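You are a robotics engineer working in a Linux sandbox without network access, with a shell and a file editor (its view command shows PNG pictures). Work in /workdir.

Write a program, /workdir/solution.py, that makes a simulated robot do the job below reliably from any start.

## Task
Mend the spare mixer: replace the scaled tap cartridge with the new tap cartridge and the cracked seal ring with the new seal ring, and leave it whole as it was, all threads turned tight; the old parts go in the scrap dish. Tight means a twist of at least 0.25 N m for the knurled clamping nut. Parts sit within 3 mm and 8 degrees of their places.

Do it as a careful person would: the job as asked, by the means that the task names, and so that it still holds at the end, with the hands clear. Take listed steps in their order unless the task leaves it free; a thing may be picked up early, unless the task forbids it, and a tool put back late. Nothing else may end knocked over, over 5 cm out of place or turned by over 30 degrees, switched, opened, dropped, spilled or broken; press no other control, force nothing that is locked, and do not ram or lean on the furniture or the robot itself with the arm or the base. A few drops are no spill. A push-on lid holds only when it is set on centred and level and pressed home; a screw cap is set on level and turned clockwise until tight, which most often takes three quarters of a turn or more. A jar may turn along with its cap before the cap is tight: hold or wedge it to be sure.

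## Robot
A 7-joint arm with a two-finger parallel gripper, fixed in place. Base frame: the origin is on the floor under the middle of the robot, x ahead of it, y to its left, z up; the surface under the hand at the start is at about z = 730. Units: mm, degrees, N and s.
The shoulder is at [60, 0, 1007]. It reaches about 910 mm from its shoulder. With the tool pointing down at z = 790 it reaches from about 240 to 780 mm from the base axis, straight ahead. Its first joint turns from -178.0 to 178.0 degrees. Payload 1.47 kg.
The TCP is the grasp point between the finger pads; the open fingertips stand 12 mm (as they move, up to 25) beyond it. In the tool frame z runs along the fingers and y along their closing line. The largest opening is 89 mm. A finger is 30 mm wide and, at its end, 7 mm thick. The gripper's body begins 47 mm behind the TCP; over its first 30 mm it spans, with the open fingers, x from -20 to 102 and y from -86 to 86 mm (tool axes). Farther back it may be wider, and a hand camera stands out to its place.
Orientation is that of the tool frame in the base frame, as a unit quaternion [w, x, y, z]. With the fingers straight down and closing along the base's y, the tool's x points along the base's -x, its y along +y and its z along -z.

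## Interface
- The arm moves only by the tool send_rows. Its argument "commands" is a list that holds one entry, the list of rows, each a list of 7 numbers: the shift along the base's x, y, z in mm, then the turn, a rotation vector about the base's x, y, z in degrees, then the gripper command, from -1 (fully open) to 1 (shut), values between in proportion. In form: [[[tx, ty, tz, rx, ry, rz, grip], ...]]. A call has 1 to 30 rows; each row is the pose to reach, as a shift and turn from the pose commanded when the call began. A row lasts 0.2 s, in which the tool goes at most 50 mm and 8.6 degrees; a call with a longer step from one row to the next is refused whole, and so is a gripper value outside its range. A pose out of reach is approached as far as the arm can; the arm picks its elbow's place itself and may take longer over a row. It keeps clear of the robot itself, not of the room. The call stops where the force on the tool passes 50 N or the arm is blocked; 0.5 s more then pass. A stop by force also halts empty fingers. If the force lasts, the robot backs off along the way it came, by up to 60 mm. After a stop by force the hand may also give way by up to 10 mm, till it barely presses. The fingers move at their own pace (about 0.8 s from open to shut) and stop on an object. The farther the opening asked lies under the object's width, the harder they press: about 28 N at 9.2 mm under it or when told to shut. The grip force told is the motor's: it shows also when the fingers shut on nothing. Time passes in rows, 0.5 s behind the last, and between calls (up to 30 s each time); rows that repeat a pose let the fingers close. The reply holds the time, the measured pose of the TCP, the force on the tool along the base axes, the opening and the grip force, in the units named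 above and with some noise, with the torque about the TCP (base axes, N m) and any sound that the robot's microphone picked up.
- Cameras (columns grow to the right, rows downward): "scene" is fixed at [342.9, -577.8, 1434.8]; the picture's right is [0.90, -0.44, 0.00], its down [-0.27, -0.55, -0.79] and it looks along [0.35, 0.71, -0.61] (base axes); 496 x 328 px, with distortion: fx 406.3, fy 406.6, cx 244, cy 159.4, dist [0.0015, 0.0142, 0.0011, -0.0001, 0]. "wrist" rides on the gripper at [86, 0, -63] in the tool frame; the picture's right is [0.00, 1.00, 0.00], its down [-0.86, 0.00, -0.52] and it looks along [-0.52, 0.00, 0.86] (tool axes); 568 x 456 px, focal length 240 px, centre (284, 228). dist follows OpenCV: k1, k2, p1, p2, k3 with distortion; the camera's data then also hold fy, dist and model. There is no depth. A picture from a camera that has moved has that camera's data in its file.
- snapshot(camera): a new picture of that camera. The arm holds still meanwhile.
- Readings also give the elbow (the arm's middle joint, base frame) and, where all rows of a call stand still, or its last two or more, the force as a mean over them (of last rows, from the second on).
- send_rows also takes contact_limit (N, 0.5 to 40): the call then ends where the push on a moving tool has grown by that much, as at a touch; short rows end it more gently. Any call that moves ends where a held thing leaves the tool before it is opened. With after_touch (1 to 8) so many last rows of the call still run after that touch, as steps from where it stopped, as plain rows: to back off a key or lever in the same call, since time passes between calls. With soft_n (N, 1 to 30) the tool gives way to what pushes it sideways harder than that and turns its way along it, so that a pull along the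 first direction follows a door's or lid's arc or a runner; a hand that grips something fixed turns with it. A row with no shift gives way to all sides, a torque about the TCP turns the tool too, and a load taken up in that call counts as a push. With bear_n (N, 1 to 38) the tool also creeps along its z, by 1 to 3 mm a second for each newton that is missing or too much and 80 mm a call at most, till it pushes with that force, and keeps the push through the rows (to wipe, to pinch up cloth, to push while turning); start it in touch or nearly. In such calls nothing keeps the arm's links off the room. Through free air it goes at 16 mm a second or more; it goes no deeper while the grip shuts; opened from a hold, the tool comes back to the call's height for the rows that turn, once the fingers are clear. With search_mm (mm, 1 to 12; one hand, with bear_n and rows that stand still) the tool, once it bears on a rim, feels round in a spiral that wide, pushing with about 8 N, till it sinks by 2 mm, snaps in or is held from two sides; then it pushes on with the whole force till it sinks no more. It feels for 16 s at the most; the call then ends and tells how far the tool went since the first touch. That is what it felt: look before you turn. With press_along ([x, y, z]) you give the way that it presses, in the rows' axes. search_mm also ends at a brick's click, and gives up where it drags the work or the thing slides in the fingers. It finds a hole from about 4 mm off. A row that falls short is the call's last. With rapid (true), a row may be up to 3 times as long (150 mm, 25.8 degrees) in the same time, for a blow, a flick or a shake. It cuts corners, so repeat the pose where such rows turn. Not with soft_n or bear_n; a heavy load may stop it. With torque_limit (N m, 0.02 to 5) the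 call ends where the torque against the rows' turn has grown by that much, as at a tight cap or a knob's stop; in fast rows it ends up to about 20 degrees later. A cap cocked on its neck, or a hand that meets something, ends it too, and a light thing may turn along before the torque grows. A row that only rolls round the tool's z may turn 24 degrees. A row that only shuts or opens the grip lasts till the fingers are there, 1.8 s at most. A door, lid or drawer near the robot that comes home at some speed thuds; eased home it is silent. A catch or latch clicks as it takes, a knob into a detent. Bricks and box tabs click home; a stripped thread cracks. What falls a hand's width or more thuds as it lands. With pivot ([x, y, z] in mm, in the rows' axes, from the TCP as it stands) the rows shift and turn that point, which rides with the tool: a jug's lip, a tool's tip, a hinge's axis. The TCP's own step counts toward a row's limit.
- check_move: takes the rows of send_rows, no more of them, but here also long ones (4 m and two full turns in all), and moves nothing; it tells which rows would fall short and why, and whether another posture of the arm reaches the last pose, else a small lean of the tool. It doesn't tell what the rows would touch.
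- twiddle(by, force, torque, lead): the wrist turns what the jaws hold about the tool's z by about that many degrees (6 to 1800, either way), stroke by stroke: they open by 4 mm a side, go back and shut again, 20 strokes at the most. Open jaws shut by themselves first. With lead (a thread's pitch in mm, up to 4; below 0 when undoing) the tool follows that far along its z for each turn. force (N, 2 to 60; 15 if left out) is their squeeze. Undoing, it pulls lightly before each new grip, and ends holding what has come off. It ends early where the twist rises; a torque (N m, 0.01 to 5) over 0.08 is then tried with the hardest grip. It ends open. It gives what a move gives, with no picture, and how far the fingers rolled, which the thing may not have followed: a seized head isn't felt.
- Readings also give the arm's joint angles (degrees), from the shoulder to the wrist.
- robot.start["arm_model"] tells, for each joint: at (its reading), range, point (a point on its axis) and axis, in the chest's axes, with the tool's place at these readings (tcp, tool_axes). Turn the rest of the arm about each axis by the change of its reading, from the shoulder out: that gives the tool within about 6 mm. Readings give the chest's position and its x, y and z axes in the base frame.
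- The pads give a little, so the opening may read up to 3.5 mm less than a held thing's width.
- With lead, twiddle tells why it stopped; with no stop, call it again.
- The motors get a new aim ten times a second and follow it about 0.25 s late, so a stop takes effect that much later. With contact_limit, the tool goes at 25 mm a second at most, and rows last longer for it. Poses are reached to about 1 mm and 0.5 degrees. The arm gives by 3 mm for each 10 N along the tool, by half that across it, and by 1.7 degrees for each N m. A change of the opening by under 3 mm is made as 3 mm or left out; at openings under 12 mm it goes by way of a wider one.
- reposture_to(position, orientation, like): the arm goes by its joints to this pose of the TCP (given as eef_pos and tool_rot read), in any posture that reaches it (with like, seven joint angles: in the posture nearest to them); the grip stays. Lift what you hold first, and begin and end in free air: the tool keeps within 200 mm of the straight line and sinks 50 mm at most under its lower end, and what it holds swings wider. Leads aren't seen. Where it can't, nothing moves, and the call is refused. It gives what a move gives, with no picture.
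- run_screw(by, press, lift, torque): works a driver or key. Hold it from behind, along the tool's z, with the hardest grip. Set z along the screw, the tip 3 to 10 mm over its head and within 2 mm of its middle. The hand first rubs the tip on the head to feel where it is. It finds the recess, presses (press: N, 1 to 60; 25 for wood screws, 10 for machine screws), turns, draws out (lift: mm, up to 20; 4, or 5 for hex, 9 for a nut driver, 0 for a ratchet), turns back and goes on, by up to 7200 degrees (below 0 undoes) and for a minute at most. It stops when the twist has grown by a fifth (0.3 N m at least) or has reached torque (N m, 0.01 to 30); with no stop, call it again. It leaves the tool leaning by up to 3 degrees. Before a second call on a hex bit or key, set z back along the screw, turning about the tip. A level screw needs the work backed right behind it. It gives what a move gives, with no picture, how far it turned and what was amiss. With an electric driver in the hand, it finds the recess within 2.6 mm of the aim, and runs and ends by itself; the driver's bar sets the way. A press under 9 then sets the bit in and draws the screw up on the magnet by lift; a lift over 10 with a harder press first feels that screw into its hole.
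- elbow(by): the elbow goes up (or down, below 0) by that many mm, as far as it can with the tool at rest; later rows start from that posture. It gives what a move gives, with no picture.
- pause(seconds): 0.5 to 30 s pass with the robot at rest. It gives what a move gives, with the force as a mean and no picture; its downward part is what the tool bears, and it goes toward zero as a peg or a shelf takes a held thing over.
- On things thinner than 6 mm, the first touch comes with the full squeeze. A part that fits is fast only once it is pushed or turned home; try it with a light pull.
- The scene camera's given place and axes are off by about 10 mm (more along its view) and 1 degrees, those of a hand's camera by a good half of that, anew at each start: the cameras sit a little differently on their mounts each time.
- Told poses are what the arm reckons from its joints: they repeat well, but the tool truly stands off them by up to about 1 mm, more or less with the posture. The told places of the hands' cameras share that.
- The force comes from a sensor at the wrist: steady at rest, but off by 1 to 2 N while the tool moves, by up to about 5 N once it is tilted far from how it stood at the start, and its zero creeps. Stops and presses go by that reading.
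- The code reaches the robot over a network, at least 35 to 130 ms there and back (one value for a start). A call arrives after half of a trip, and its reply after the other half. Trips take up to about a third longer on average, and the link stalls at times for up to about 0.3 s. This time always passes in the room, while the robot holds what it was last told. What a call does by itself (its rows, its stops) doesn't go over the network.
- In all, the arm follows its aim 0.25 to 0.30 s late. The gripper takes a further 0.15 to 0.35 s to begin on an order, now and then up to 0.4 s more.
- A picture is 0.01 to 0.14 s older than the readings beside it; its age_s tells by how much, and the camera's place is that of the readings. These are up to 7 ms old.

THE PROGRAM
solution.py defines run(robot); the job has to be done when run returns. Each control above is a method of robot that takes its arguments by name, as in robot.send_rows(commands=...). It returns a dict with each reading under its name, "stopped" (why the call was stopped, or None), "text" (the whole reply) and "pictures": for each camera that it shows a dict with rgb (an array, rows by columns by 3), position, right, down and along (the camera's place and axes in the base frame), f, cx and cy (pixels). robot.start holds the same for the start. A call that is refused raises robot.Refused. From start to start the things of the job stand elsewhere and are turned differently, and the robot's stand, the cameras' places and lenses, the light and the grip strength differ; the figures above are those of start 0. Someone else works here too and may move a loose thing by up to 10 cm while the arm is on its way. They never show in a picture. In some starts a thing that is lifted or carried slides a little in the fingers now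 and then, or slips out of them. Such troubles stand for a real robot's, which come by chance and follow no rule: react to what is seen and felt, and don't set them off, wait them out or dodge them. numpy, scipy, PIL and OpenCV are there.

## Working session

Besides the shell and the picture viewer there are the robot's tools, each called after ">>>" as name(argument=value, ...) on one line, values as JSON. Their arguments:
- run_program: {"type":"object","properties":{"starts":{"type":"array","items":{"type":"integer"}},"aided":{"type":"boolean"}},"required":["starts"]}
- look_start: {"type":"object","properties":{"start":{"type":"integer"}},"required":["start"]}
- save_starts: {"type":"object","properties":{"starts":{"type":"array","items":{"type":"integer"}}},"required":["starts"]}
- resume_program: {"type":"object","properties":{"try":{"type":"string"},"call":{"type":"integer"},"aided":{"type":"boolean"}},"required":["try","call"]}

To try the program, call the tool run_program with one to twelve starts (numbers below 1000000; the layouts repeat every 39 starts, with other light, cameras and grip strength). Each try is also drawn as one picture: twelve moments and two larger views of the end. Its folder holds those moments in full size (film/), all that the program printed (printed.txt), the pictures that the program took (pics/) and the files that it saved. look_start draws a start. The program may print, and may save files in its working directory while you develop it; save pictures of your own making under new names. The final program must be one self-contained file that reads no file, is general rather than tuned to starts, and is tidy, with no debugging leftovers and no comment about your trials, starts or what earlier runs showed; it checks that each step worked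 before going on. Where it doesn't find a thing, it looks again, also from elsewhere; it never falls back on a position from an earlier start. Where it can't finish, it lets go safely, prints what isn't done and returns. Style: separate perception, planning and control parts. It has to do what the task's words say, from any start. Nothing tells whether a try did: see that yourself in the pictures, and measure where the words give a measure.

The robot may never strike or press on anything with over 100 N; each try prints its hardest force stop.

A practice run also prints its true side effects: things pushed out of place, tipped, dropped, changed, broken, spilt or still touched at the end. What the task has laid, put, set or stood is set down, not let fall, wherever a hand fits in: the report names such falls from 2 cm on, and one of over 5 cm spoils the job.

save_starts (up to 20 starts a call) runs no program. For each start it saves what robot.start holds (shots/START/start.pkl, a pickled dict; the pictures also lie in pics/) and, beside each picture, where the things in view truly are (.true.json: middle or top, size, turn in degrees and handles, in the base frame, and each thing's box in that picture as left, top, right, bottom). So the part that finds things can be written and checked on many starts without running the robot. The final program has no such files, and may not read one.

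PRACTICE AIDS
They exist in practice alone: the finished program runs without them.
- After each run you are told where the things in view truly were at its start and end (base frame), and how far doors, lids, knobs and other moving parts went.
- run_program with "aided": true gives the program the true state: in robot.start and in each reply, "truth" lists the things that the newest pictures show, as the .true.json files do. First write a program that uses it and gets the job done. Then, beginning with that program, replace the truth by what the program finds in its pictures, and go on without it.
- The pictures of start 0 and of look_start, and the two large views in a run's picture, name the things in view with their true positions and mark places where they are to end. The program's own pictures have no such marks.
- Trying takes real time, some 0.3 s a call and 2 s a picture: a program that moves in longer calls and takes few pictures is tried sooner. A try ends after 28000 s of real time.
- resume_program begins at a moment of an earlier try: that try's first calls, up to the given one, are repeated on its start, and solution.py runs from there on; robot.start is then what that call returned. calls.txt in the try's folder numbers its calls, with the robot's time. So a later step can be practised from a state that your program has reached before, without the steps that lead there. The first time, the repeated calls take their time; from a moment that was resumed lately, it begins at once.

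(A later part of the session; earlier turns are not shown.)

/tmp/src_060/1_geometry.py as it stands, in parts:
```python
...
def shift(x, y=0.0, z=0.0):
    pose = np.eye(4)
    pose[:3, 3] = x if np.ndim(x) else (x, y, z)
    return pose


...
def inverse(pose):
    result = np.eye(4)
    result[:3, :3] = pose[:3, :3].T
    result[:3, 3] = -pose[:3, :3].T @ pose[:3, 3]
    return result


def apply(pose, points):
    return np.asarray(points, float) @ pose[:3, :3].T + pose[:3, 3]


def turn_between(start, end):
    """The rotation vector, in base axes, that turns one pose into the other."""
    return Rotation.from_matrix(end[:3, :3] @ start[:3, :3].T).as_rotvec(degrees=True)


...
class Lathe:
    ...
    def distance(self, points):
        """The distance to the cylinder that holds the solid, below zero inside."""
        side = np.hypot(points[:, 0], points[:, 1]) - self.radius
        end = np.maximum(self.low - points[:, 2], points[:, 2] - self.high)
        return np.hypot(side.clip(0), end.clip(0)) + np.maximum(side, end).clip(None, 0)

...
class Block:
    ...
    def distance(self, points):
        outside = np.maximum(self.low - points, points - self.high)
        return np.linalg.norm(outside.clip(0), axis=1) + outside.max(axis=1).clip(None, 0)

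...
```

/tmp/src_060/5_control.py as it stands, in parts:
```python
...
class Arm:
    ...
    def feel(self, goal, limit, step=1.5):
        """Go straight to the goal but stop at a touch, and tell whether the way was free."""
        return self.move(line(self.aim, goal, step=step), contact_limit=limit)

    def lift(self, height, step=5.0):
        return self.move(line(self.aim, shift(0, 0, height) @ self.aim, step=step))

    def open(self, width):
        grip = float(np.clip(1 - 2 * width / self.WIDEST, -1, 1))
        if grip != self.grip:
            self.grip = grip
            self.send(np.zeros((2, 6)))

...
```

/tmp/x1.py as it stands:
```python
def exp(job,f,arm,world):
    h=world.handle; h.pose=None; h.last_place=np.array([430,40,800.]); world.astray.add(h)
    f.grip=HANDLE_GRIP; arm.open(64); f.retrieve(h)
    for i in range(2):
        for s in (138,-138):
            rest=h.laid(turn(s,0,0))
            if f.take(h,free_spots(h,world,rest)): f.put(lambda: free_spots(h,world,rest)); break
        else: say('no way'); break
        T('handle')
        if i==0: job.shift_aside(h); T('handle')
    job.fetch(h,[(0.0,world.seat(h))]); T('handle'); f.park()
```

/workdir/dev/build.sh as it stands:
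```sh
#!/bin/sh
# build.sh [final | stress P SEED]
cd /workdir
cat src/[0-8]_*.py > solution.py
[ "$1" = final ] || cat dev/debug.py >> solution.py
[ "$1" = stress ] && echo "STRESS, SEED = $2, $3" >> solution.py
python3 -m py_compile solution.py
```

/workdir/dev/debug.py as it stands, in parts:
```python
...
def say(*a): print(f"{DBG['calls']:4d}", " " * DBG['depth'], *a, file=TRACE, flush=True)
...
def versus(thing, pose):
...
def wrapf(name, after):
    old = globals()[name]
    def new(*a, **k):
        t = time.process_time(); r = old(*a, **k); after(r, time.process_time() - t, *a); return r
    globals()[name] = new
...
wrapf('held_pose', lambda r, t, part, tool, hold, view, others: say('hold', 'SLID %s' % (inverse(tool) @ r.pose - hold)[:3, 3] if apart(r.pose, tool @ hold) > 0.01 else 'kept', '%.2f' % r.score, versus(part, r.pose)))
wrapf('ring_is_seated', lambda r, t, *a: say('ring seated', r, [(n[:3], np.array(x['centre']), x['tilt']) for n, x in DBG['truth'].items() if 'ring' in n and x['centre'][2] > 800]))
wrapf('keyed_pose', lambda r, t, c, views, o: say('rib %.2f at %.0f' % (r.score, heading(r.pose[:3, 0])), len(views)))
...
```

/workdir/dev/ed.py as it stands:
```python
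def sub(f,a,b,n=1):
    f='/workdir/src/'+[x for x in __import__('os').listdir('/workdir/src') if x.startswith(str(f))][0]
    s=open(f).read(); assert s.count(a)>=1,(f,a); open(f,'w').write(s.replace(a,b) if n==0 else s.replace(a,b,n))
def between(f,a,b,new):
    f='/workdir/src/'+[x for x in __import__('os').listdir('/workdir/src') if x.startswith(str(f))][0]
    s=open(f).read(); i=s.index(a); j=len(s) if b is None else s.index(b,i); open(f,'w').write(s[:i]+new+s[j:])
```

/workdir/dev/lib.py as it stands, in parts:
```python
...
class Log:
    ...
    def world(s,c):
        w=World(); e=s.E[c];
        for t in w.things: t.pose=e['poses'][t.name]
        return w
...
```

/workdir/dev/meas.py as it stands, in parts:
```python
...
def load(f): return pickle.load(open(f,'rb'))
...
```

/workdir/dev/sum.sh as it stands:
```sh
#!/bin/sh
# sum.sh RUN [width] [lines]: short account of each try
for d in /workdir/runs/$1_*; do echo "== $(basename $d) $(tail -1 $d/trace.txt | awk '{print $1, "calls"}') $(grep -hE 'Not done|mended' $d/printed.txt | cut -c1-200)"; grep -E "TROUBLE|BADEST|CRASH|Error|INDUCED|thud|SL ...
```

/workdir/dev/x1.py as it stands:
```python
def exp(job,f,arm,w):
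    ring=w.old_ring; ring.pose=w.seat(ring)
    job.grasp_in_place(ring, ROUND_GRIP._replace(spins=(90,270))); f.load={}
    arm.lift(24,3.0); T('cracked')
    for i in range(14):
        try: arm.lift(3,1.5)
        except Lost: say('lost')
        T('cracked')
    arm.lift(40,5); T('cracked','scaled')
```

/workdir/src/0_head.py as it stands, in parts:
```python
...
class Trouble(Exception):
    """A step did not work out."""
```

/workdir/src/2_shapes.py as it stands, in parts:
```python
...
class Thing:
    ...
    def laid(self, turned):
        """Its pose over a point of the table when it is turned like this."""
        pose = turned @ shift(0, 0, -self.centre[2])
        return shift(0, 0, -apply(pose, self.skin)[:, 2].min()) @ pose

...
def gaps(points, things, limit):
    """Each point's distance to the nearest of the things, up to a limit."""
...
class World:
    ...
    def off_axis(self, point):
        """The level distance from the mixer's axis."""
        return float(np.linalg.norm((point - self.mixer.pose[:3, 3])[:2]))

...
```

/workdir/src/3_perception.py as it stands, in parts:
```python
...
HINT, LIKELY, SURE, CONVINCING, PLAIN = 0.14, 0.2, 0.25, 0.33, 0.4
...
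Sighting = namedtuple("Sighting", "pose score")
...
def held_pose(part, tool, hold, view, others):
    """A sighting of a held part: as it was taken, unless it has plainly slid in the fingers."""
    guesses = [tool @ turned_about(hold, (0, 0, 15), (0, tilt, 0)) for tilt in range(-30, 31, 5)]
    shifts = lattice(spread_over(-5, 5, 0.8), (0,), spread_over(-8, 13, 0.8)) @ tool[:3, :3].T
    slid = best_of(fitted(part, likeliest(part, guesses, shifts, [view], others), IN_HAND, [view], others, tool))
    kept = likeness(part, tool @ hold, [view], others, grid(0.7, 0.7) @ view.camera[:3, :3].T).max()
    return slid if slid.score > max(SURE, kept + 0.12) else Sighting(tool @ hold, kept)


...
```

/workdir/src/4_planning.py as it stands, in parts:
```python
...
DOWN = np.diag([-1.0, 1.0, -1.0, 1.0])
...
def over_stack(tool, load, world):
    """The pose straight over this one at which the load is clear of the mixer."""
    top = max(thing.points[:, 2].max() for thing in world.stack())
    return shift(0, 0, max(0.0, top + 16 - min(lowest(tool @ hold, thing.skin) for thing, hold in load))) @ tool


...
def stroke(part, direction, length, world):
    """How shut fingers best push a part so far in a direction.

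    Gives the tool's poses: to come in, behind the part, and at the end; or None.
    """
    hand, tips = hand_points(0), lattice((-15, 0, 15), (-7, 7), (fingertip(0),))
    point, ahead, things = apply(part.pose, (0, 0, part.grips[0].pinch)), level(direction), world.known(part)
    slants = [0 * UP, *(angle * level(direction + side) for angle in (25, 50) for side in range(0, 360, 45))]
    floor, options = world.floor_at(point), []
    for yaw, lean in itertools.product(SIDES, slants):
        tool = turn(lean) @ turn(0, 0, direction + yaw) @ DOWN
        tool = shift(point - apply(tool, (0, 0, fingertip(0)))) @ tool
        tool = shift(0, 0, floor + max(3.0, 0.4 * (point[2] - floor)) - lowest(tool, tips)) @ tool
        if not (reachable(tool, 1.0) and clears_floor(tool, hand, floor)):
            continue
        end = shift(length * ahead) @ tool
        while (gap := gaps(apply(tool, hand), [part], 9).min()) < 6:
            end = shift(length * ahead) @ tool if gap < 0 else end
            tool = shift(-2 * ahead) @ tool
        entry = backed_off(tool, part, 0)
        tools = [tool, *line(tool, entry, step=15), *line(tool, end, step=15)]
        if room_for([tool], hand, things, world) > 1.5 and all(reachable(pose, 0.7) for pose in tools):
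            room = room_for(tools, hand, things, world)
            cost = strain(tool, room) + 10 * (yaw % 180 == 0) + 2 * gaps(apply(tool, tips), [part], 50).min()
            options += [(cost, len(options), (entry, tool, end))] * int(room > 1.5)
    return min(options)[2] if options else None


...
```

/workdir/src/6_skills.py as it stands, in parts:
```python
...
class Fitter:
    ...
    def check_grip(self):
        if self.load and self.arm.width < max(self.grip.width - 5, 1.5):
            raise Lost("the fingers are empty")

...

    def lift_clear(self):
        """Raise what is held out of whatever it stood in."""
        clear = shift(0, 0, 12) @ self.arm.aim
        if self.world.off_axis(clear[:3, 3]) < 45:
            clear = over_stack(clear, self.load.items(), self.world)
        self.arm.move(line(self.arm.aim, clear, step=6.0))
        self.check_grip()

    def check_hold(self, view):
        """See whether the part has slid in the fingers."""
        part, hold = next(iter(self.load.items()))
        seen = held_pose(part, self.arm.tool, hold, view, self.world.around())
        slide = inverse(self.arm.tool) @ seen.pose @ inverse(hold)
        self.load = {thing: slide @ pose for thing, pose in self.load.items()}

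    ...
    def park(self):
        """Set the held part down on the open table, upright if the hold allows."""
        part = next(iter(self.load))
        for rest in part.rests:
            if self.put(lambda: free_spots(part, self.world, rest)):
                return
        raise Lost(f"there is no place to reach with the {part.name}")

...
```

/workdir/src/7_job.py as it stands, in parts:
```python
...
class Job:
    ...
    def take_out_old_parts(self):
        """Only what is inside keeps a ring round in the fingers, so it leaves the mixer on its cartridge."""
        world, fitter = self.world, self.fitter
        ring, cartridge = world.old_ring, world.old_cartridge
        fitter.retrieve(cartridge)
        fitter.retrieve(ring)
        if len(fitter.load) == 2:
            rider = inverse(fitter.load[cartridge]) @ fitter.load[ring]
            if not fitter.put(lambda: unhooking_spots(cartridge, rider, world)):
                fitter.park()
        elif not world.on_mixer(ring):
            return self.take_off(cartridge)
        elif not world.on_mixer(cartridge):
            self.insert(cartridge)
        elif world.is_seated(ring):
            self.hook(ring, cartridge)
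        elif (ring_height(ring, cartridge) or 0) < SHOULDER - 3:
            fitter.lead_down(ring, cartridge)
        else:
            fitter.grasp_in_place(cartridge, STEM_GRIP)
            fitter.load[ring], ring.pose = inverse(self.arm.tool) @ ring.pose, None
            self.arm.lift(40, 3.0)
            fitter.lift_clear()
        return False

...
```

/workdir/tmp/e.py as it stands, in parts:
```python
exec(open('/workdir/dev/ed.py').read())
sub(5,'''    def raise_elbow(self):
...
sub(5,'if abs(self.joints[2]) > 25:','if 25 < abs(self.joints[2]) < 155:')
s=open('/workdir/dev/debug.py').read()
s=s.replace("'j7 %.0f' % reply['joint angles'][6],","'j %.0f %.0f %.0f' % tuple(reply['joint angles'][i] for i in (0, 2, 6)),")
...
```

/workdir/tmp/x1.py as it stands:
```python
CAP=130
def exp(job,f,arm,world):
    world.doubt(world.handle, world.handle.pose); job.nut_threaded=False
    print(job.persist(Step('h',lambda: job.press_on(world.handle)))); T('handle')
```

```bash
cd /workdir && sed -E 's/ +/ /g' runs/062_start91/trace.txt | cut -c1-150 | grep -vE "\* elbow|transfer None|take handle" | head -50; python3 dev/exp.py 052_start28 387 tmp/x1.py
```

```text
 1 take_off handle
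 3 locate handle [3] 0.24/0.15/0.23/0.30 [533.1 137.7 743. ] yaw 85 tilt 180 | err [-0.9 6.7 -6. ] truth yaw 86 tilt 173 BADEST 5.0s
 9 confirmed True 0.18/0.14/0.05/0.21/0.26 [534.1 131.5 749. ] yaw 86 tilt 174 | err [0.1 0.5 0. ] truth yaw 86 tilt 173
 10 tcp [527.1 150.4 846.5] w 53.5 F [0.6 0.8 0.4] [('tap', [534.0, 131.0, 749.0], 86.0, 173)]
 10 fit_ring
 10 take new ring
 10 shift_aside new ring
 10 take new ring
 10 transfer w 44 lean 35 roll -41 0.9s
 13 locate handle [13] 0.54 [533.3 130.5 749. ] yaw 87 tilt 174 | err [-0.7 -0.5 0. ] truth yaw 86 tilt 173 0.2s
 13 grasp handle
 16 held w 43.8 [525.6 100.7 770.1] lean 35 j7 -39/-42
 17 put
 17 put
 17 put
 17 put
 17 put
 20 hold kept 0.35 [473.1 273.7 865.5] yaw -150 tilt 90 | err [0.1 1.7 0.5] truth yaw -147 tilt 92
 23 * send_rows {'contact_limit': 3} [480. 301.8 760.1] F [0.5 0.2 0.6] w 43.0 j 48 11 148 stopped in row 13: touch
 26 locate handle [26] 0.27/0.22/0.59/0.27 [441.2 273.9 746. ] yaw -175 tilt 90 | err [0.2 0.9 0. ] truth yaw -176 tilt 90 6.0s
 26 take new ring
 26 transfer w 5.6 lean 18 roll 56 0.1s
 29 locate new ring [29] 0.49 [521.3 97.7 734. ] yaw 0 tilt 0 | err [ 0.3 0.7 -0. ] truth yaw 177 tilt 0 0.1s
 29 grasp new ring
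 31 * send_rows {'contact_limit': 5} [502.3 90.4 758.8] F [0.3 1. 0.7] w 22.0 j -2 8 58 stopped in row 9: touch
 32 held w 5.6 [502.4 90.3 759.2] lean 18 j7 58/55
 33 set_on
 36 hold kept 0.21 [622.2 59. 910.1] yaw -90 tilt 0 | err [ 0.2 -2. 0.1] truth yaw -24 tilt 6
 36 lower_onto
 38 * send_rows {'contact_limit': 4.0} [643.9 60.8 889.1] F [0.6 0.6 1.5] w 4.9 j 1 15 -64 stopped in row 3: touch
 38 lowered True [ 1.1 -0.5 -0.1]
 40 fit_ring
 40 found_on_cartridge new ring new cartridge
 44 ring seated False [('new', array([619., 60., 854.]), 32)]
 44 ring on new ring [42, 44] 0.33 dir 30 exp -2 z 28 [617.7 61.4 853.5] yaw 30 tilt 33 | err [-1.3 1.4 -0.5] truth yaw -29 tilt 32
 44 lead_down new ring new cartridge
 44 grasp new ring
 48 held w 47.9 [621.7 63.1 867.8] lean 17 j7 -16/-19
 51 lower_onto
 52 * send_rows {'contact_limit': 4.0} [610.9 56.7 850.8] F [0.6 0.5 1.1] w 47.9 j -12 17 -31 stopped in row 22: touch
 52 lowered True [ 0.6 -0.1 0.3]
 54 fit_ring
 54 found_on_cartridge new ring new cartridge
 58 ring seated True [('new', array([615., 58., 836.]), 0)]
 59 tcp [613.2 59.9 933.4] w 61.6 F [0.5 0.9 0.4] [('new', [615.0, 58.0, 836.0], -24.0, 0), ('tap', [441.0, 273.0, 746.0], -176.0, 90), ('cracked', [6
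 59 cpu 39 s, mem 189 MB
```

>>> resume_program(try="052_start28", call=386, aided=true)

```text
start 28: the program ran to its end; ended at 1527 s after 124 calls; force stops 0; side effects: none; picture: runs/063_start28/film.png
truly, at the start (base frame, mm): new tap cartridge middle [694.0, 270.0, 764.0], turned 38.0 degrees; new seal ring middle [636.0, 6.0, 734.0], turned 111.0 degrees; dome cover middle [715.0, 58.0, 854.0], turned -90.0 degrees; tap handle middle [715.0, 19.0, 889.0], turned -90.0 degrees; scrap dish top [700.0, -193.0, 734.0], turned -127.0 degrees
truly, at the end (base frame, mm): new tap cartridge middle [714.0, 58.0, 856.0], turned -88.0 degrees; dome cover middle [715.0, 58.0, 854.0], turned -90.0 degrees; tap handle middle [815.0, 26.0, 743.0], turned -116.0 degrees; scaled tap cartridge middle [692.0, -204.0, 768.0], turned 112.0 degrees; cracked seal ring middle [693.0, -204.0, 738.0], turned 113.0 degrees; scrap dish top [700.0, -192.0, 734.0], turned -127.0 degrees; tap leaflet middle [955.0, 13.0, 863.0], turned -84.0 degrees; scrap dish middle [700.0, -192.0, 744.0], turned -127.0 degrees
the hand can't get at the handle
```

```bash
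cd /workdir && sed -E 's/ +/ /g' runs/063_start28/trace.txt | cut -c1-150 | grep -vE "\* elbow|transfer None|take handle" | head -60
```

```text
 1 press_on handle
 3 locate handle [3] 0.66 [814.9 19.9 743. ] yaw -102 tilt 180 | err [-0.1 0.9 -0. ] truth yaw -103 tilt 180 0.2s
 9 confirmed True 0.34/0.24/0.26/0.51/0.56 [815.2 19.8 743. ] yaw -102 tilt 180 | err [ 0.2 0.8 -0. ] truth yaw -103 tilt 180
 9 shift_aside handle
 9 shove handle
 9 shoving (array([816.1, -45.6, 764.1]), array([ 0., 70., 0.]), 25) 20.8s
 11 locate handle [11] 0.67 [815. 19.3 743. ] yaw -102 tilt 180 | err [-0. 0.3 -0. ] truth yaw -103 tilt 180 0.2s
 17 locate handle [17] 0.37/0.13/0.28/0.21 [809.6 30.5 743. ] yaw -109 tilt 0 | err [-1.4 0.5 0. ] truth yaw -107 tilt 180 2.4s
 23 confirmed True 0.31/0.26/0.25/0.53/0.36 [811.6 29.9 743. ] yaw -106 tilt 180 | err [ 0.6 -0.1 -0. ] truth yaw -107 tilt 180
 23 shift_aside handle
 23 shove handle
 23 shoving (array([794.1, 116. , 762.6]), array([ 21. , -36.4, 0. ]), 50) 24.1s
 25 locate handle [25] 0.57 [811.1 31.1 743. ] yaw -107 tilt 180 | err [ 0.1 1.1 -0. ] truth yaw -107 tilt 180 0.2s
 31 locate handle [31] 0.26/0.34/0.30/0.49 [806.3 4.7 743. ] yaw -125 tilt 180 | err [ 0.3 0.7 -0. ] truth yaw -126 tilt 180 2.2s
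 31 shift_aside handle
 31 shove handle
 31 shoving (array([821.5, -15. , 764.1]), array([ 0., 38., 0.]), 25) 21.6s
 34 locate handle [34] 0.65 [805.7 4.6 743. ] yaw -126 tilt 180 | err [-0.3 0.6 -0. ] truth yaw -126 tilt 180 0.2s
 40 locate handle [40] 0.39/0.15/0.28/0.56 [809.9 30.5 743. ] yaw -113 tilt 180 | err [-0.1 0.5 -0. ] truth yaw -114 tilt 180 2.3s
 40 shift_aside handle
 40 shove handle
 40 shoving (array([796.8, 115. , 762.6]), array([ 21. , -36.4, 0. ]), 50) 6.8s
 43 locate handle [43] 0.56 [810. 31.3 743. ] yaw -114 tilt 180 | err [-0. 1.3 -0. ] truth yaw -114 tilt 180 0.2s
 49 locate handle [49] 0.34/0.32/0.29/0.54 [806.8 3.7 743. ] yaw -130 tilt 180 | err [ 0.8 0.7 -0. ] truth yaw -130 tilt 180 2.3s
 49 shift_aside handle
 49 shove handle
 49 shoving (array([824.3, -17.8, 764.1]), array([ 0., 38., 0.]), 25) 15.2s
 52 locate handle [52] 0.66 [806. 3.2 743. ] yaw -130 tilt 180 | err [-0. 0.2 -0. ] truth yaw -130 tilt 180 0.2s
 58 locate handle [58] 0.41/0.17/0.29/0.57 [812.1 27.2 743. ] yaw -114 tilt 180 | err [ 0.1 0.2 -0. ] truth yaw -114 tilt 180 2.4s
 58 shift_aside handle
 58 shove handle
 58 shoving (array([799.5, 111.5, 762.6]), array([ 21. , -36.4, 0. ]), 50) 9.4s
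 61 locate handle [61] 0.53 [812.2 28.5 743. ] yaw -114 tilt 180 | err [ 0.2 1.5 -0. ] truth yaw -114 tilt 180 0.2s
 67 locate handle [67] 0.34/0.31/0.29/0.57 [811.2 1.3 743. ] yaw -127 tilt 180 | err [0.2 1.3 0. ] truth yaw -128 tilt 180 2.9s
 67 shift_aside handle
 67 shove handle
 67 shoving (array([827.3, -19.1, 764.1]), array([ 0., 38., 0.]), 25) 7.9s
 69 locate handle [69] 0.57 [810.9 1. 743. ] yaw -128 tilt 180 | err [-0.1 1. -0. ] truth yaw -128 tilt 180 0.2s
 75 locate handle [75] 0.18/0.21/0.15/0.13 none 2.9s
 77 locate handle [77] 0.39/0.33/0.25/0.56 [814.9 26.8 743. ] yaw -115 tilt 180 | err [-0.1 0.8 -0. ] truth yaw -116 tilt 180 2.0s
 83 confirmed True 0.29/0.28/0.25/0.54/0.60 [814.9 26.6 743. ] yaw -115 tilt 180 | err [-0.1 0.6 -0. ] truth yaw -116 tilt 180
 83 TROUBLE Trouble the handle can't be taken as it should at [747.9 37.2 927.7] w 0.0
 83 press_on handle
 83 shift_aside handle
 83 shove handle
 83 shoving None 7.3s
 83 TROUBLE Trouble the hand can't get at the handle at [747.9 37.2 927.7] w 0.0
 83 press_on handle
 85 locate handle [85] 0.63 [814.8 26.7 743. ] yaw -115 tilt 180 | err [-0.2 0.7 -0. ] truth yaw -116 tilt 180 0.2s
 91 confirmed True 0.28/0.29/0.25/0.54/0.59 [815.1 26.7 743. ] yaw -115 tilt 180 | err [ 0.1 0.7 -0. ] truth yaw -116 tilt 180
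 91 shift_aside handle
 91 shove handle
 91 shoving None 6.7s
 91 TROUBLE Trouble the hand can't get at the handle at [747.6 37.5 927.4] w 0.0
 91 press_on handle
 93 locate handle [93] 0.63 [814.8 26.2 743. ] yaw -115 tilt 180 | err [-0.2 0.2 -0. ] truth yaw -116 tilt 180 0.2s
 99 confirmed True 0.27/0.29/0.25/0.53/0.59 [814.8 26.6 743. ] yaw -115 tilt 180 | err [-0.2 0.6 -0. ] truth yaw -116 tilt 180
 99 shift_aside handle
 99 shove handle
 99 shoving None 7.8s
```

```bash
cd /workdir && cat > tmp/e1.py <<'E'
exec(open('/workdir/dev/ed.py').read())
sub(4, '''        while (gap := gaps(apply(tool, hand), [part], 9).min()) < 6:
            end = shift(length * ahead) @ tool if gap < 0 else end
''', '''        while gaps(apply(tool, hand), [part], 9).min() < 6:
            if part.shape[0].distance(apply(inverse(part.pose) @ tool, hand)).min() < 0:
                end = shift(length * ahead) @ tool
''')
E
python3 tmp/e1.py; python3 dev/exp.py 052_start28 387 tmp/x1.py
```

```text
(no output)
```

>>> resume_program(try="052_start28", call=386, aided=true)

```text
start 28: the program ran to its end; ended at 1512 s after 131 calls; force stops 0; side effects: tap handle is still touched; picture: runs/064_start28/film.png
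truly, at the start (base frame, mm): new tap cartridge middle [694.0, 270.0, 764.0], turned 38.0 degrees; new seal ring middle [636.0, 6.0, 734.0], turned 111.0 degrees; dome cover middle [715.0, 58.0, 854.0], turned -90.0 degrees; tap handle middle [715.0, 19.0, 889.0], turned -90.0 degrees; scrap dish top [700.0, -193.0, 734.0], turned -127.0 degrees
truly, at the end (base frame, mm): new tap cartridge middle [714.0, 58.0, 856.0], turned -88.0 degrees; dome cover middle [715.0, 58.0, 854.0], turned -90.0 degrees; tap handle middle [813.0, -9.0, 743.0], turned -128.0 degrees; scaled tap cartridge middle [692.0, -204.0, 768.0], turned 112.0 degrees; cracked seal ring middle [693.0, -204.0, 738.0], turned 113.0 degrees; scrap dish top [700.0, -192.0, 734.0], turned -127.0 degrees; tap leaflet middle [957.0, 13.0, 863.0], turned -84.0 degrees; scrap dish middle [700.0, -192.0, 744.0], turned -127.0 degrees
Not done: CAP
```

```bash
cd /workdir && sed -E 's/ +/ /g' runs/064_start28/trace.txt | cut -c1-150 | grep -vE "\* elbow|transfer None|take handle|shift_aside|shove handle| put$" | head -40
```

```text
 1 press_on handle
 3 locate handle [3] 0.66 [814.8 19.8 743. ] yaw -102 tilt 180 | err [-0.2 0.8 0. ] truth yaw -103 tilt 180 0.2s
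 9 confirmed True 0.35/0.24/0.25/0.49/0.54 [815. 19.6 743. ] yaw -102 tilt 180 | err [ 0. 0.6 -0. ] truth yaw -103 tilt 180
 9 shoving (array([794.8, 106.4, 762.6]), array([ 21. , -36.4, 0. ]), 50) 23.0s
 12 locate handle [12] 0.60 [814.7 20.6 743. ] yaw -103 tilt 180 | err [-0.3 1.6 -0. ] truth yaw -103 tilt 180 0.2s
 18 locate handle [18] 0.29/0.31/0.25/0.43 [811. -7.8 743. ] yaw -118 tilt 180 | err [ 0. 1.2 -0. ] truth yaw -118 tilt 180 2.2s
 24 confirmed True 0.22/0.20/0.25/0.51/0.56 [811.5 -8.1 743. ] yaw -118 tilt 180 | err [ 0.5 0.9 -0. ] truth yaw -118 tilt 180
 24 shoving (array([822.3, -27.2, 764.1]), array([ 0., 40., 0.]), 25) 30.7s
 26 locate handle [26] 0.62 [810.5 -8.5 743. ] yaw -119 tilt 180 | err [-0.5 0.5 -0. ] truth yaw -118 tilt 180 0.2s
 32 locate handle [32] 0.19/0.40/0.13/0.20 [837.3 18.4 746. ] yaw 76 tilt 90 | err [21.3 1.4 3. ] truth yaw -104 tilt 180 BADEST 2.8s
 40 confirmed True 0.38/0.27/0.24/0.59/0.24 [816.7 17.9 743. ] yaw -104 tilt 180 | err [ 0.7 0.9 -0. ] truth yaw -104 tilt 180
 40 shoving (array([797.6, 104.4, 762.6]), array([ 21. , -36.4, 0. ]), 50) 19.7s
 42 locate handle [42] 0.56 [816.2 19. 743. ] yaw -104 tilt 180 | err [ 0.2 2. -0. ] truth yaw -104 tilt 180 0.2s
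 49 locate handle [49] 0.30/0.34/0.32/0.53 [810.2 -8.1 743. ] yaw -124 tilt 180 | err [ 0.2 0.9 -0. ] truth yaw -125 tilt 180 2.3s
 49 shoving (array([824.8, -27.4, 764.1]), array([ 0., 38., 0.]), 25) 15.3s
 51 locate handle [51] 0.59 [810. -9.1 743. ] yaw -124 tilt 180 | err [-0. -0.1 -0. ] truth yaw -125 tilt 180 0.2s
 57 locate handle [57] 0.22/0.22/0.25/0.22 none 4.0s
 59 locate handle [59] 0.39/0.29/0.30/0.58 [814.6 16.8 743. ] yaw -111 tilt 180 | err [-0.4 0.8 -0. ] truth yaw -112 tilt 180 2.9s
 65 confirmed True 0.31/0.27/0.24/0.55/0.62 [814.9 16.9 743. ] yaw -111 tilt 180 | err [-0.1 0.9 -0. ] truth yaw -112 tilt 180
 65 shoving (array([800.7, 101.9, 762.6]), array([ 21. , -36.4, 0. ]), 50) 16.4s
 68 locate handle [68] 0.51 [814.4 17.7 743. ] yaw -112 tilt 180 | err [-0.6 1.7 -0. ] truth yaw -112 tilt 180 0.2s
 74 locate handle [74] 0.32/0.34/0.26/0.53 [810.7 -9.1 743. ] yaw -128 tilt 180 | err [-0.3 0.9 0. ] truth yaw -128 tilt 180 2.1s
 74 shoving (array([827.4, -29.9, 764.1]), array([ 0., 68., 0.]), 25) 2.5s
 76 locate handle [76] 0.59 [810.7 -9.4 743. ] yaw -128 tilt 180 | err [-0.3 0.6 -0. ] truth yaw -128 tilt 180 0.2s
 82 locate handle [82] 0.20/0.30/0.22/0.21 [841.4 40.3 746. ] yaw 80 tilt 90 | err [19.4 -1.7 3. ] truth yaw -99 tilt 180 BADEST 2.5s
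 87 confirmed True 0.40/0.30/0.31/0.54/0.29 [822.3 42.5 743. ] yaw -99 tilt 180 | err [ 0.3 0.5 -0. ] truth yaw -99 tilt 180
 87 shoving (array([815. , 127.9, 763.1]), array([ 0., -38., 0.]), 50) 9.5s
 89 locate handle [89] 0.52 [821.9 43.3 743. ] yaw -99 tilt 180 | err [-0.1 1.3 -0. ] truth yaw -99 tilt 180 0.2s
 95 locate handle [95] 0.33/0.30/0.23/0.38 [826.2 13.6 743. ] yaw -97 tilt 180 | err [ 1.2 1.6 -0. ] truth yaw -99 tilt 180 1.6s
 101 confirmed True 0.36/0.20/0.17/0.50/0.61 [825.4 12.8 743. ] yaw -98 tilt 180 | err [ 0.4 0.8 -0. ] truth yaw -99 tilt 180
 101 TROUBLE Trouble the handle can't be taken as it should at [753.6 24.2 907.6] w 0.0
 101 press_on handle
 101 shoving (array([823.7, -68.1, 764.1]), array([ 0., 106., 0.]), 25) 9.2s
 103 locate handle [103] 0.55 [825.2 14.3 743. ] yaw -98 tilt 180 | err [ 0.2 2.3 -0. ] truth yaw -99 tilt 180 0.2s
 110 locate handle [110] 0.23/0.21/0.24/0.23 none 2.6s
 112 locate handle [112] 0.36/0.27/0.21/0.53 [819.6 45.2 743. ] yaw -104 tilt 180 | err [0.6 1.2 0. ] truth yaw -104 tilt 180 3.1s
 118 confirmed True 0.39/0.29/0.33/0.55/0.60 [818.7 45.1 743. ] yaw -104 tilt 180 | err [-0.3 1.1 0. ] truth yaw -104 tilt 180
 118 shoving (array([814.9, 129.7, 763.1]), array([ 0., -38., 0.]), 50) 9.0s
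 120 locate handle [120] 0.57 [818.7 45.8 743. ] yaw -104 tilt 180 | err [-0.3 1.8 -0. ] truth yaw -104 tilt 180 0.2s
 126 locate handle [126] 0.34/0.32/0.25/0.46 [816.1 17.7 743. ] yaw -111 tilt 180 | err [ 0.1 1.7 -0. ] truth yaw -112 tilt 180 1.4s
```

```bash
cd /workdir && f(){ awk -v a=$2 -v b=$3 '$1>=a && $1<=b' runs/$1/trace.txt | sed -E 's/ +/ /g' | cut -c1-${4:-230}; echo; }; f 060_start86 100 125; f 060_start88 100 120; f 060_start93 222 240
```

```text
 103 held w 47.2 [616. 107.2 857.5] lean 0 j7 13/11
 106 * send_rows {'contact_limit': 2} [623.1 107.1 885.5] F [ 0.3 0.1 -0.2] w 47.2 j 7 4 12 stopped in row 7: touch
 108 take_out_old_parts
 108 found_on_cartridge cracked ring scaled cartridge
 112 ring seated False [('cra', array([618., 108., 854.]), 28)]
 112 ring on cracked ring [110, 112] 0.36 dir -10 exp -1 z 28 [618.3 107.3 854. ] yaw -10 tilt 24 | err [ 0.3 -0.7 0. ] truth yaw -90 tilt 28
 112 grasp scaled cartridge
 116 held w 9.2 [615.1 107.4 898.1] lean 0 j7 12/11
 117 * send_rows {} [614.8 107.1 902.7] F [ 1.9 1.1 -3.9] w 9.2 j 8 3 12 stopped in row 10: the force on the tool passed its limit at 50 N (the readings are from after the stop)
 118 take_out_old_parts
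 118 put
 120 hold kept 0.23 [ 541.8 -176. 844.7] yaw -66 tilt 0 | err [-2.2 -1. 6.7] truth yaw -66 tilt 3 BADEST
 120 locate scrap dish [120] 0.45 [ 549.7 -188.4 743.7] yaw -66 tilt 0 | err [0.7 0.6 0. ] truth yaw -65 tilt 0 0.1s
 123 * send_rows {'contact_limit': 3} [ 542.5 -175. 818.3] F [ 0.2 -0.1 -0.4] w 9.2 j -15 -6 -46 stopped in row 5: touch

 101 * send_rows {'contact_limit': 2} [722.5 107.6 884.8] F [0.1 0. 0.4] w 47.4 j 7 5 11 stopped in row 7: touch
 103 take_out_old_parts
 103 found_on_cartridge cracked ring scaled cartridge
 107 ring seated False [('cra', array([719., 108., 854.]), 30)]
 107 ring on cracked ring [105, 107] 0.41 dir 0 exp 1 z 28 [718.8 107.1 853.5] yaw 0 tilt 33 | err [-0.2 -0.9 -0.5] truth yaw -89 tilt 30
 107 grasp scaled cartridge
 111 held w 9.0 [714.9 108. 898.5] lean 0 j7 11/9
 113 * send_rows {} [717.3 108.1 923.7] F [ 0.4 0.2 11.5] w 9.0 j 7 4 10 stopped in row 2: the arm was blocked
 113 take_out_old_parts
 113 put
 116 hold kept 0.31 [ 681.4 -144.5 843.6] yaw 152 tilt 0 | err [ 0.4 1.5 -0.4] truth yaw 152 tilt 3
 116 locate scrap dish [116] 0.54 [ 679. -133. 743.8] yaw -88 tilt 0 | err [ 0. -1. 0.] truth yaw -88 tilt 0 0.1s
 119 * send_rows {'contact_limit': 3} [ 681.1 -144.8 810.7] F [ 0.4 -0.3 -0.1] w 9.0 j 0 -18 96 stopped in row 12: touch

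 223 locate dome cover [223] 0.41 [665. 257.5 750.5] yaw -60 tilt 0 | err [-0. 0.5 0.5] truth yaw -60 tilt 0 0.1s
 223 grasp dome cover
 226 held w 52.8 [665.3 257.3 757.8] lean 0 j7 -7/-7
 227 set_on
 229 hold SLID [-0.6 -0.7 -3.1] 0.34 [705.3 57.6 927. ] yaw -86 tilt 27 | err [-10.7 -0.4 1. ] truth yaw -90 tilt 0 BADEST
 230 * send_rows {} [638. 57.6 929.5] F [-0.2 -0.4 0.4] w 52.8 j 6 -5 8 out of reach, approached as far as the arm can: row 11 (row 11: the arm is stretched; short by 14.0 mm and 0.0 degrees)
 231 * send_rows {} [638.5 56.9 929.9] F [ 0.3 -0.3 0.7] w 52.8 j 5 -3 9 out of reach, approached as far as the arm can: row 14 (row 14: the arm is stretched; short by 14.0 mm and 0.0 degrees)
 232 * send_rows {} [638.3 57.4 931.1] F [ 0.2 -0.2 1.1] w 52.8 j 5 -1 9 out of reach, approached as far as the arm can: row 14 (row 14: the arm is stretched; short by 13.0 mm and 0.0 degrees)
 233 * send_rows {} [637.9 57.2 930.1] F [ 0.2 -0.4 0.7] w 52.8 j 5 -0 9 out of reach, approached as far as the arm can: row 14 (row 14: the arm is stretched; short by 13.0 mm and 0.0 degrees)
 233 TROUBLE Trouble the arm does not get where it should at [637.9 57.2 930.1] w 52.8
 233 press_on dome cover
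 233 set_on
 233 put
 233 put
 233 put
 233 TROUBLE Lost there is no place to reach with the dome cover at [637.9 57.2 930.1] w 52.8
 233 let_go
 236 * send_rows {'contact_limit': 3} [638.1 57.7 821.7] F [-0.5 -0.5 1.8] w 52.8 j 5 1 9 stopped in row 8: touch
 238 press_on dome cover
 238 found_by_mixer dome cover
```

```bash
cd /workdir && for d in runs/03[8-9]_* runs/04[0-9]_* runs/05[0-2]_* runs/060_*; do [ -f $d/trace.txt ] && grep -B2 -E "passed its limit|was blocked" $d/trace.txt | sed -E 's/ +/ /g' | awk -v d=$(basename $d) '/passed its limit|was blocked/{print d, substr(p2,1,40), "|", substr(p1,1,50), "|", substr($0,1,150)} {p2=p1;p1=$0}'; done | cut -c1-260 | head -30; ls -d runs/03[8-9]_* runs/04[0-9]_* runs/05[0-2]_* runs/060_* | wc -l
```

```text
040_start58  237 * send_rows {'bear_n': 6, 'search_m |  237 lowered False [-0.2 -0.3 4.4] |  238 * send_rows {} [712.2 8.9 880.4] F [ 3.4 -0.1 -1.5] w 46.5 j7 5 stopped in row 7: the force on the tool passed its limit at 50 N (the readings ar
044_start5  146 grasp scaled cartridge |  149 held w 9.1 [716. 57.6 897.8] lean 1 j7 -82/-8 |  150 * send_rows {} [716.1 57.6 899.1] F [ 4.3 0.3 -3.4] w 9.1 j7 -83 stopped in row 14: the arm was blocked
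052_start12  197 held w 34.8 [ 464.5 -167. 761.4] le |  198 put |  203 * send_rows {} [ 640.6 -132.5 850.9] F [ 1.5 -0.4 0.5] w 34.8 j7 -120 stopped in row 2: the force on the tool passed its limit at 60 N (the readi
052_start12  203 scrap scaled cartridge |  203 put |  207 * send_rows {} [ 640.6 -132.6 850.8] F [ 1.3 -0.8 0. ] w 34.8 j7 -120 stopped in row 2: the force on the tool passed its limit at 61 N (the readi
052_start33  54 take_off dome cover |  54 grasp dome cover |  55 * send_rows {} [666.9 50.3 913.9] F [-4.7 -3.4 10. ] w 74.4 j7 10 stopped in row 3: the arm was blocked (hand on something outside)
052_start5  143 grasp scaled cartridge |  146 held w 9.1 [714.9 58.4 897.3] lean 1 j7 1/5 |  147 * send_rows {} [714.5 58. 899.9] F [ 4.7 0.6 -3.7] w 9.1 j7 2 stopped in row 14: the arm was blocked
060_start86  112 grasp scaled cartridge |  116 held w 9.2 [615.1 107.4 898.1] lean 0 j7 12/1 |  117 * send_rows {} [614.8 107.1 902.7] F [ 1.9 1.1 -3.9] w 9.2 j 8 3 12 stopped in row 10: the force on the tool passed its limit at 50 N (the readin
060_start88  107 grasp scaled cartridge |  111 held w 9.0 [714.9 108. 898.5] lean 0 j7 11/9 |  113 * send_rows {} [717.3 108.1 923.7] F [ 0.4 0.2 11.5] w 9.0 j 7 4 10 stopped in row 2: the arm was blocked
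83
```

```bash
cd /workdir && for d in runs/04[0-9]_* runs/05[0-2]_* runs/060_*; do [ -f $d/trace.txt ] && grep -E "hold SLID" $d/trace.txt | sed -E 's/ +/ /g' | sed "s#^#$(basename $d) #"; done | sed -E 's/hold SLID//; s/truth yaw [-0-9]+/T/; s/yaw [-0-9]+ //' | cut -c1-130 | head -70
```

```text
040_start56  21  [-0.1 -0.1 0.1] 0.44 [484.4 140.4 822.8] tilt 0 | err [ 0.4 -0.6 -0.2] T tilt 0
040_start58  152  [ 2.7 -0.3 -3.9] 0.43 [ 727.2 -318.6 816.8] tilt 4 | err [-0.8 0.4 0.8] T tilt 5
040_start58  198  [ 0.6 -0.4 -2.5] 0.47 [714.5 1.8 912.3] tilt 5 | err [-0.5 0.8 0.3] T tilt 4
040_start58  242  [ 7.4 0. 13. ] 0.49 [720.4 9.1 904.2] tilt 4 | err [-0.6 1.1 -0.8] T tilt 4
041_start65  25  [-0.5 -0.1 6.1] 0.28 [444.9 -28.2 809.1] tilt 12 | err [-1.1 -1.2 0.1] T tilt 13
041_start65  78  [-0.5 0.2 2.8] 0.47 [ 516.5 -117.9 818.6] tilt 1 | err [ 0.5 0.1 -1.4] T tilt 0
041_start65  173  [-2.3 -0.2 -2.5] 0.48 [623.7 4.7 911.5] tilt 7 | err [1.7 0.7 1.5] T tilt 7
041_start66  266  [-0.7 0.2 0.3] 0.39 [614.4 18. 918.8] tilt 0 | err [ 0.4 -1. -0.2] T tilt 0
041_start68  26  [-0.4 0.1 -0.2] 0.46 [550. 158.2 822.7] tilt 0 | err [-1. 0.2 0.7] T tilt 0
041_start69  151  [ 0.3 -0.2 -2.5] 0.42 [ 599.6 -312.7 818. ] tilt 1 | err [-1.4 0.3 -1. ] T tilt 1
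041_start69  201  [-1.6 -0.3 -0.5] 0.39 [620.7 -94.6 911. ] tilt 1 | err [-0.3 -1.6 -0. ] T tilt 2
041_start71  155  [ 0.2 -0.4 -3.7] 0.47 [665.4 100.3 912.9] tilt 11 | err [ 1.4 -0.7 0.9] T tilt 8
042_start45  23  [-1. -0.1 3.3] 0.35 [ 547.3 -370. 821.3] tilt 3 | err [-0.7 2. 0.3] T tilt 3
042_start45  162  [ 1. -0.2 3.5] 0.38 [ 363.6 -349.2 810.1] tilt 20 | err [-4.4 1.8 -7.9] T tilt 12 BADEST
042_start45  436  [ 0.2 -0.1 11.4] 0.44 [ 390.2 -349.7 810.4] tilt 177 | err [ 0.2 0.3 -0.6] T tilt 179
042_start49  145  [1.1 0.2 1.2] 0.54 [440.6 106.9 843.6] tilt 0 | err [ 0.6 -0.1 -0.4] T tilt 0
042_start49  347  [ 1.8 -0. 15.4] 0.30 [642.3 259.9 814.9] tilt 179 | err [2.3 1.9 3.9] T tilt 179 BADEST
042_start72  184  [ 0.9 -0.2 -1.4] 0.46 [665.4 50.2 911.9] tilt 3 | err [0.4 0.2 0.9] T tilt 2
042_start73  24  [-0.6 0.4 0.1] 0.47 [493. 73.4 822.9] tilt 0 | err [-2. -0.6 -0.1] T tilt 0
042_start74  53  [1.4 0.3 8.7] 0.47 [490.7 134.2 821.7] tilt 2 | err [0.7 0.2 0.7] T tilt 0
042_start76  24  [-0.1 -0.1 6.6] 0.33 [539. 117.2 809.7] tilt 10 | err [-0. -0.8 0.7] T tilt 11
042_start77  177  [-0.4 -0.5 -2.9] 0.47 [664. 101.3 912.5] tilt 9 | err [1. 0.3 1.5] T tilt 7
043_start45  163  [ 0.2 0.1 -3.2] 0.31 [ 365.9 -350.8 816.9] tilt 3 | err [ 0.9 -0.8 0.9] T tilt 5
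043_start49  293  [ 8.2 -0.1 2.6] 0.42 [638.5 261.7 833.9] tilt 27 | err [ 0.5 0.7 13.9] T tilt 179 BADEST
043_start49  308  [-9.7 -0.6 -1.2] 0.45 [637. 260.3 827.2] tilt 17 | err [ 4. -0.7 6.2] T tilt 154 BADEST
043_start49  485  [-1. 0.3 1.9] 0.43 [641.2 257.8 829. ] tilt 1 | err [ 0.2 -0.2 10. ] T tilt 180 BADEST
043_start49  569  [ 9. -0.6 6.2] 0.46 [639.3 258.4 832. ] tilt 30 | err [-0.7 1.4 14. ] T tilt 174 BADEST
043_start49  584  [-4.4 -0.1 3.8] 0.46 [637.3 258.9 824.5] tilt 1 | err [ 3.3 -1.1 8.5] T tilt 160 BADEST
043_start49  617  [1.6 0.2 2.4] 0.39 [640.6 256.2 830.6] tilt 1 | err [ 1.6 -1.8 -4.4] T tilt 1 BADEST
043_start77  76  [0.4 0.2 6.5] 0.49 [440.1 258. 815.5] tilt 0 | err [1.1 0. 0.5] T tilt 0
044_start0  193  [ 1.1 -0.4 -5.7] 0.26 [ 704.9 -182.1 818.5] tilt 22 | err [-1.1 -3.1 -2.5] T tilt 15 BADEST
044_start1  236  [-1.9 -0.5 -0.4] 0.43 [ 643.5 -207.2 816.6] tilt 2 | err [-0.5 -2.2 0.6] T tilt 2
044_start2  206  [ 0.5 -0.1 -1.8] 0.37 [622. 58.4 911.5] tilt 3 | err [-0. 0.4 0.5] T tilt 4
044_start2  296  [-0.6 0. 0.4] 0.45 [614. 18.1 919.6] tilt 1 | err [-1. -0.9 -0.4] T tilt 0
044_start4  98  [-1.2 -0. 6.9] 0.47 [ 488.6 -115.8 814.1] tilt 1 | err [-0.4 1.2 -1.9] T tilt 2
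044_start7  369  [-1.4 -0.2 1.1] 0.32 [666.5 68.3 917.2] tilt 0 | err [-0.5 -0.7 -0.8] T tilt 1
051_start79  142  [-1.2 0.3 1.8] 0.33 [386.1 57.2 842.5] tilt 1 | err [-0.9 0.2 -1.5] T tilt 0
051_start79  160  [-2.9 -0.3 -0.9] 0.42 [ 643.2 -205.7 817.4] tilt 2 | err [ 0.2 -0.7 -0.6] T tilt 2
051_start80  200  [-0.2 0.1 6.3] 0.41 [614.2 57. 910.8] tilt 1 | err [-0.8 0. -1.2] T tilt 0
051_start82  213  [-0.6 -0. 6. ] 0.48 [714.6 57.8 911.2] tilt 1 | err [-0.4 -0.2 -0.8] T tilt 0
051_start82  288  [-0.3 -0.4 0.3] 0.46 [531.6 78.8 832.1] tilt 42 | err [ 1.6 1.8 -1.9] T tilt 42 BADEST
051_start83  217  [-0.4 0.1 7.1] 0.48 [713.8 57.2 910.5] tilt 0 | err [-1.2 -0.8 -0.5] T tilt 1
051_start85  77  [-1.2 -0.1 7.3] 0.48 [463.6 232.1 813.8] tilt 2 | err [-1.4 0.1 -1.2] T tilt 0
052_start12  251  [ 0.5 -0.2 -2.1] 0.37 [622.1 58.9 912.5] tilt 3 | err [0.1 0.9 0.5] T tilt 4
052_start8  190  [ 1.1 -0.3 -2.1] 0.33 [621. 108.8 911.6] tilt 4 | err [0. 0.8 0.6] T tilt 5
060_start84  180  [-0.8 -0.1 -0.4] 0.47 [ 434. -506. 910.] tilt 6 | err [-0. -1. -0.] T tilt 4
060_start89  97  [ 0.6 -0.2 1.3] 0.49 [590.7 309.6 820.2] tilt 1 | err [-0.3 1.6 -0.8] T tilt 0
060_start92  153  [ 0.9 -0.3 -1.9] 0.45 [665.2 50.6 912. ] tilt 4 | err [ 0.2 -0.4 1. ] T tilt 3
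060_start93  229  [-0.6 -0.7 -3.1] 0.34 [705.3 57.6 927. ] tilt 27 | err [-10.7 -0.4 1. ] T tilt 0 BADEST
```

```bash
cd /workdir && cat > tmp/e1.py <<'E'
exec(open('/workdir/dev/ed.py').read())
between(6, '    def lift_clear(self):', '    def check_hold', '''    def lift_clear(self):
        """Raise what is held out of whatever it stood in; where it catches, ease it back and try again."""
        arm = self.arm
        clear = shift(0, 0, 12) @ arm.aim
        if self.world.off_axis(clear[:3, 3]) < 45:
            clear = over_stack(clear, self.load.items(), self.world)
        for force in (10, 10, 10, 18, 18, 30):
            if arm.feel(clear, force, 3.0) or "force" not in arm.stopped:
                return self.check_grip()
            arm.lift(-4, 2.0)
        raise Trouble("what the hand holds is stuck")

''')
sub(7, '''            self.arm.lift(40, 3.0)
''', '')
sub(6, '''        """Set the held part down on the open table, upright if the hold allows."""
        part = next(iter(self.load))
        for rest in part.rests:
''', '''        """Set the held part down on the open table: upright if the hold allows, at the worst as it hangs."""
        part, hold = next(iter(self.load.items()))
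        for rest in (*part.rests, part.laid(DOWN @ shift(-hold[:3, 3]) @ hold)):
''')
sub(3, '''    return slid if slid.score > max(SURE, kept + 0.12) else Sighting(tool @ hold, kept)
''', '''    unlikely = 0.01 * max(0.0, np.linalg.norm(turn_between(tool @ hold, slid.pose)) - 15)
    return slid if slid.score - unlikely > max(SURE, kept + 0.12) else Sighting(tool @ hold, kept)
''')
E
python3 tmp/e1.py; cat src/1_geometry.py | sed -n 1,90p; grep -h "stopped in row" runs/060_start86/trace.txt | head -2 | cut -c1-200; grep -rh -m1 "changed by" runs/060_start86/*.txt runs/060_start86/*.json* 2>/dev/null | head -2 | cut -c1-400
```

```text
# =====================================================================================
# Geometry
# =====================================================================================

UP = np.array([0.0, 0.0, 1.0])


def wrap(angle):
    return (angle + 180.0) % 360.0 - 180.0


def unit(vector):
    vector = np.asarray(vector, float)
    return vector / np.maximum(np.linalg.norm(vector, axis=-1, keepdims=True), 1e-9)


def heading(vector):
    return float(np.degrees(np.arctan2(vector[1], vector[0])))


def level(angle):
    """The level unit vector with this heading."""
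    return np.array([np.cos(np.radians(angle)), np.sin(np.radians(angle)), 0.0])


def shift(x, y=0.0, z=0.0):
    pose = np.eye(4)
    pose[:3, 3] = x if np.ndim(x) else (x, y, z)
    return pose


def turn(x, y=0.0, z=0.0):
    """The pose that turns by this rotation vector."""
    pose = np.eye(4)
    pose[:3, :3] = cv2.Rodrigues(np.radians(np.array(x if np.ndim(x) else (x, y, z), float)))[0]
    return pose


def upright(x, y, z, yaw=0.0):
    return shift(x, y, z) @ turn(0, 0, yaw)


def inverse(pose):
    result = np.eye(4)
    result[:3, :3] = pose[:3, :3].T
    result[:3, 3] = -pose[:3, :3].T @ pose[:3, 3]
    return result


def apply(pose, points):
    return np.asarray(points, float) @ pose[:3, :3].T + pose[:3, 3]


def turn_between(start, end):
    """The rotation vector, in base axes, that turns one pose into the other."""
    return Rotation.from_matrix(end[:3, :3] @ start[:3, :3].T).as_rotvec(degrees=True)


def turned_about(pose, point, vector):
    return shift(point) @ turn(vector) @ shift(-np.asarray(point)) @ pose


def tilt_of(pose):
    return float(np.degrees(np.arccos(np.clip(pose[2, 2], -1.0, 1.0))))


def apart(one, other):
    return float(np.linalg.norm(one[:3, 3] - other[:3, 3]))


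def is_near(one, other, distance, angle):
    return apart(one, other) < distance and np.linalg.norm(turn_between(one, other)) < angle


class Lathe:
    """A solid of revolution about its z axis, from a closed outline of (radius, z) corners."""

    CELL = 0.25

    def __init__(self, outline, rims=(), flanks=(), bends=(), pose=None):
        """Rims list the corners that show as edges; flanks and bends the sides and rounded corners
        that do so where the sight grazes them."""
        self.outline = np.array(outline, float)
        self.rims, self.flanks, self.bends = rims, flanks, bends
        self.pose = np.eye(4) if pose is None else pose
        self.radius = self.outline[:, 0].max()
        self.low, self.high = self.outline[:, 1].min(), self.outline[:, 1].max()
        self.middle = np.array([0, 0, (self.low + self.high) / 2, 1])
  35      * send_rows {'contact_limit': 3} [464.8  56.9 756.6] F [0.1 0.  0.1] w 43.6 j -19 26 18 stopped in row 13: touch
  50      * send_rows {'contact_limit': 3} [540.  257.1 757.6] F [-0.2  0.2  0. ] w 54.0 j 2 28 30 stopped in row 12: touch
```

```bash
cd /workdir && cat > tmp/e1.py <<'E'
exec(open('/workdir/dev/ed.py').read())
sub(6, '''if arm.feel(clear, force, 3.0) or "force" not in arm.stopped:''', '''if arm.feel(clear, force, 3.0) or not arm.stopped:''')
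E
python3 tmp/e1.py; python3 - <<'E'
s=open('/workdir/dev/debug.py').read()
s=s.replace("wrapf('ring_is_seated'","wrapf('propped_sighting', lambda r, t, part, *a: r.pose is not None and say('propped', part.name, '%.2f' % r.score, versus(part, r.pose).replace('BADEST', 'bad'), '%.1fs' % t))\nwrapf('ring_is_seated'",1)
open('/workdir/dev/debug.py','w').write(s)
s=open('/workdir/dev/sum.sh').read()
s=s.replace("|review\"","|review|contact_limit.: (18|30)|contact_limit.: 10.*touch|propped\"").replace("|confirmed|","|confirmed False|").replace("|SLID","")
open('/workdir/dev/sum.sh','w').write(s)
E
dev/build.sh
```

```text
(no output)
```

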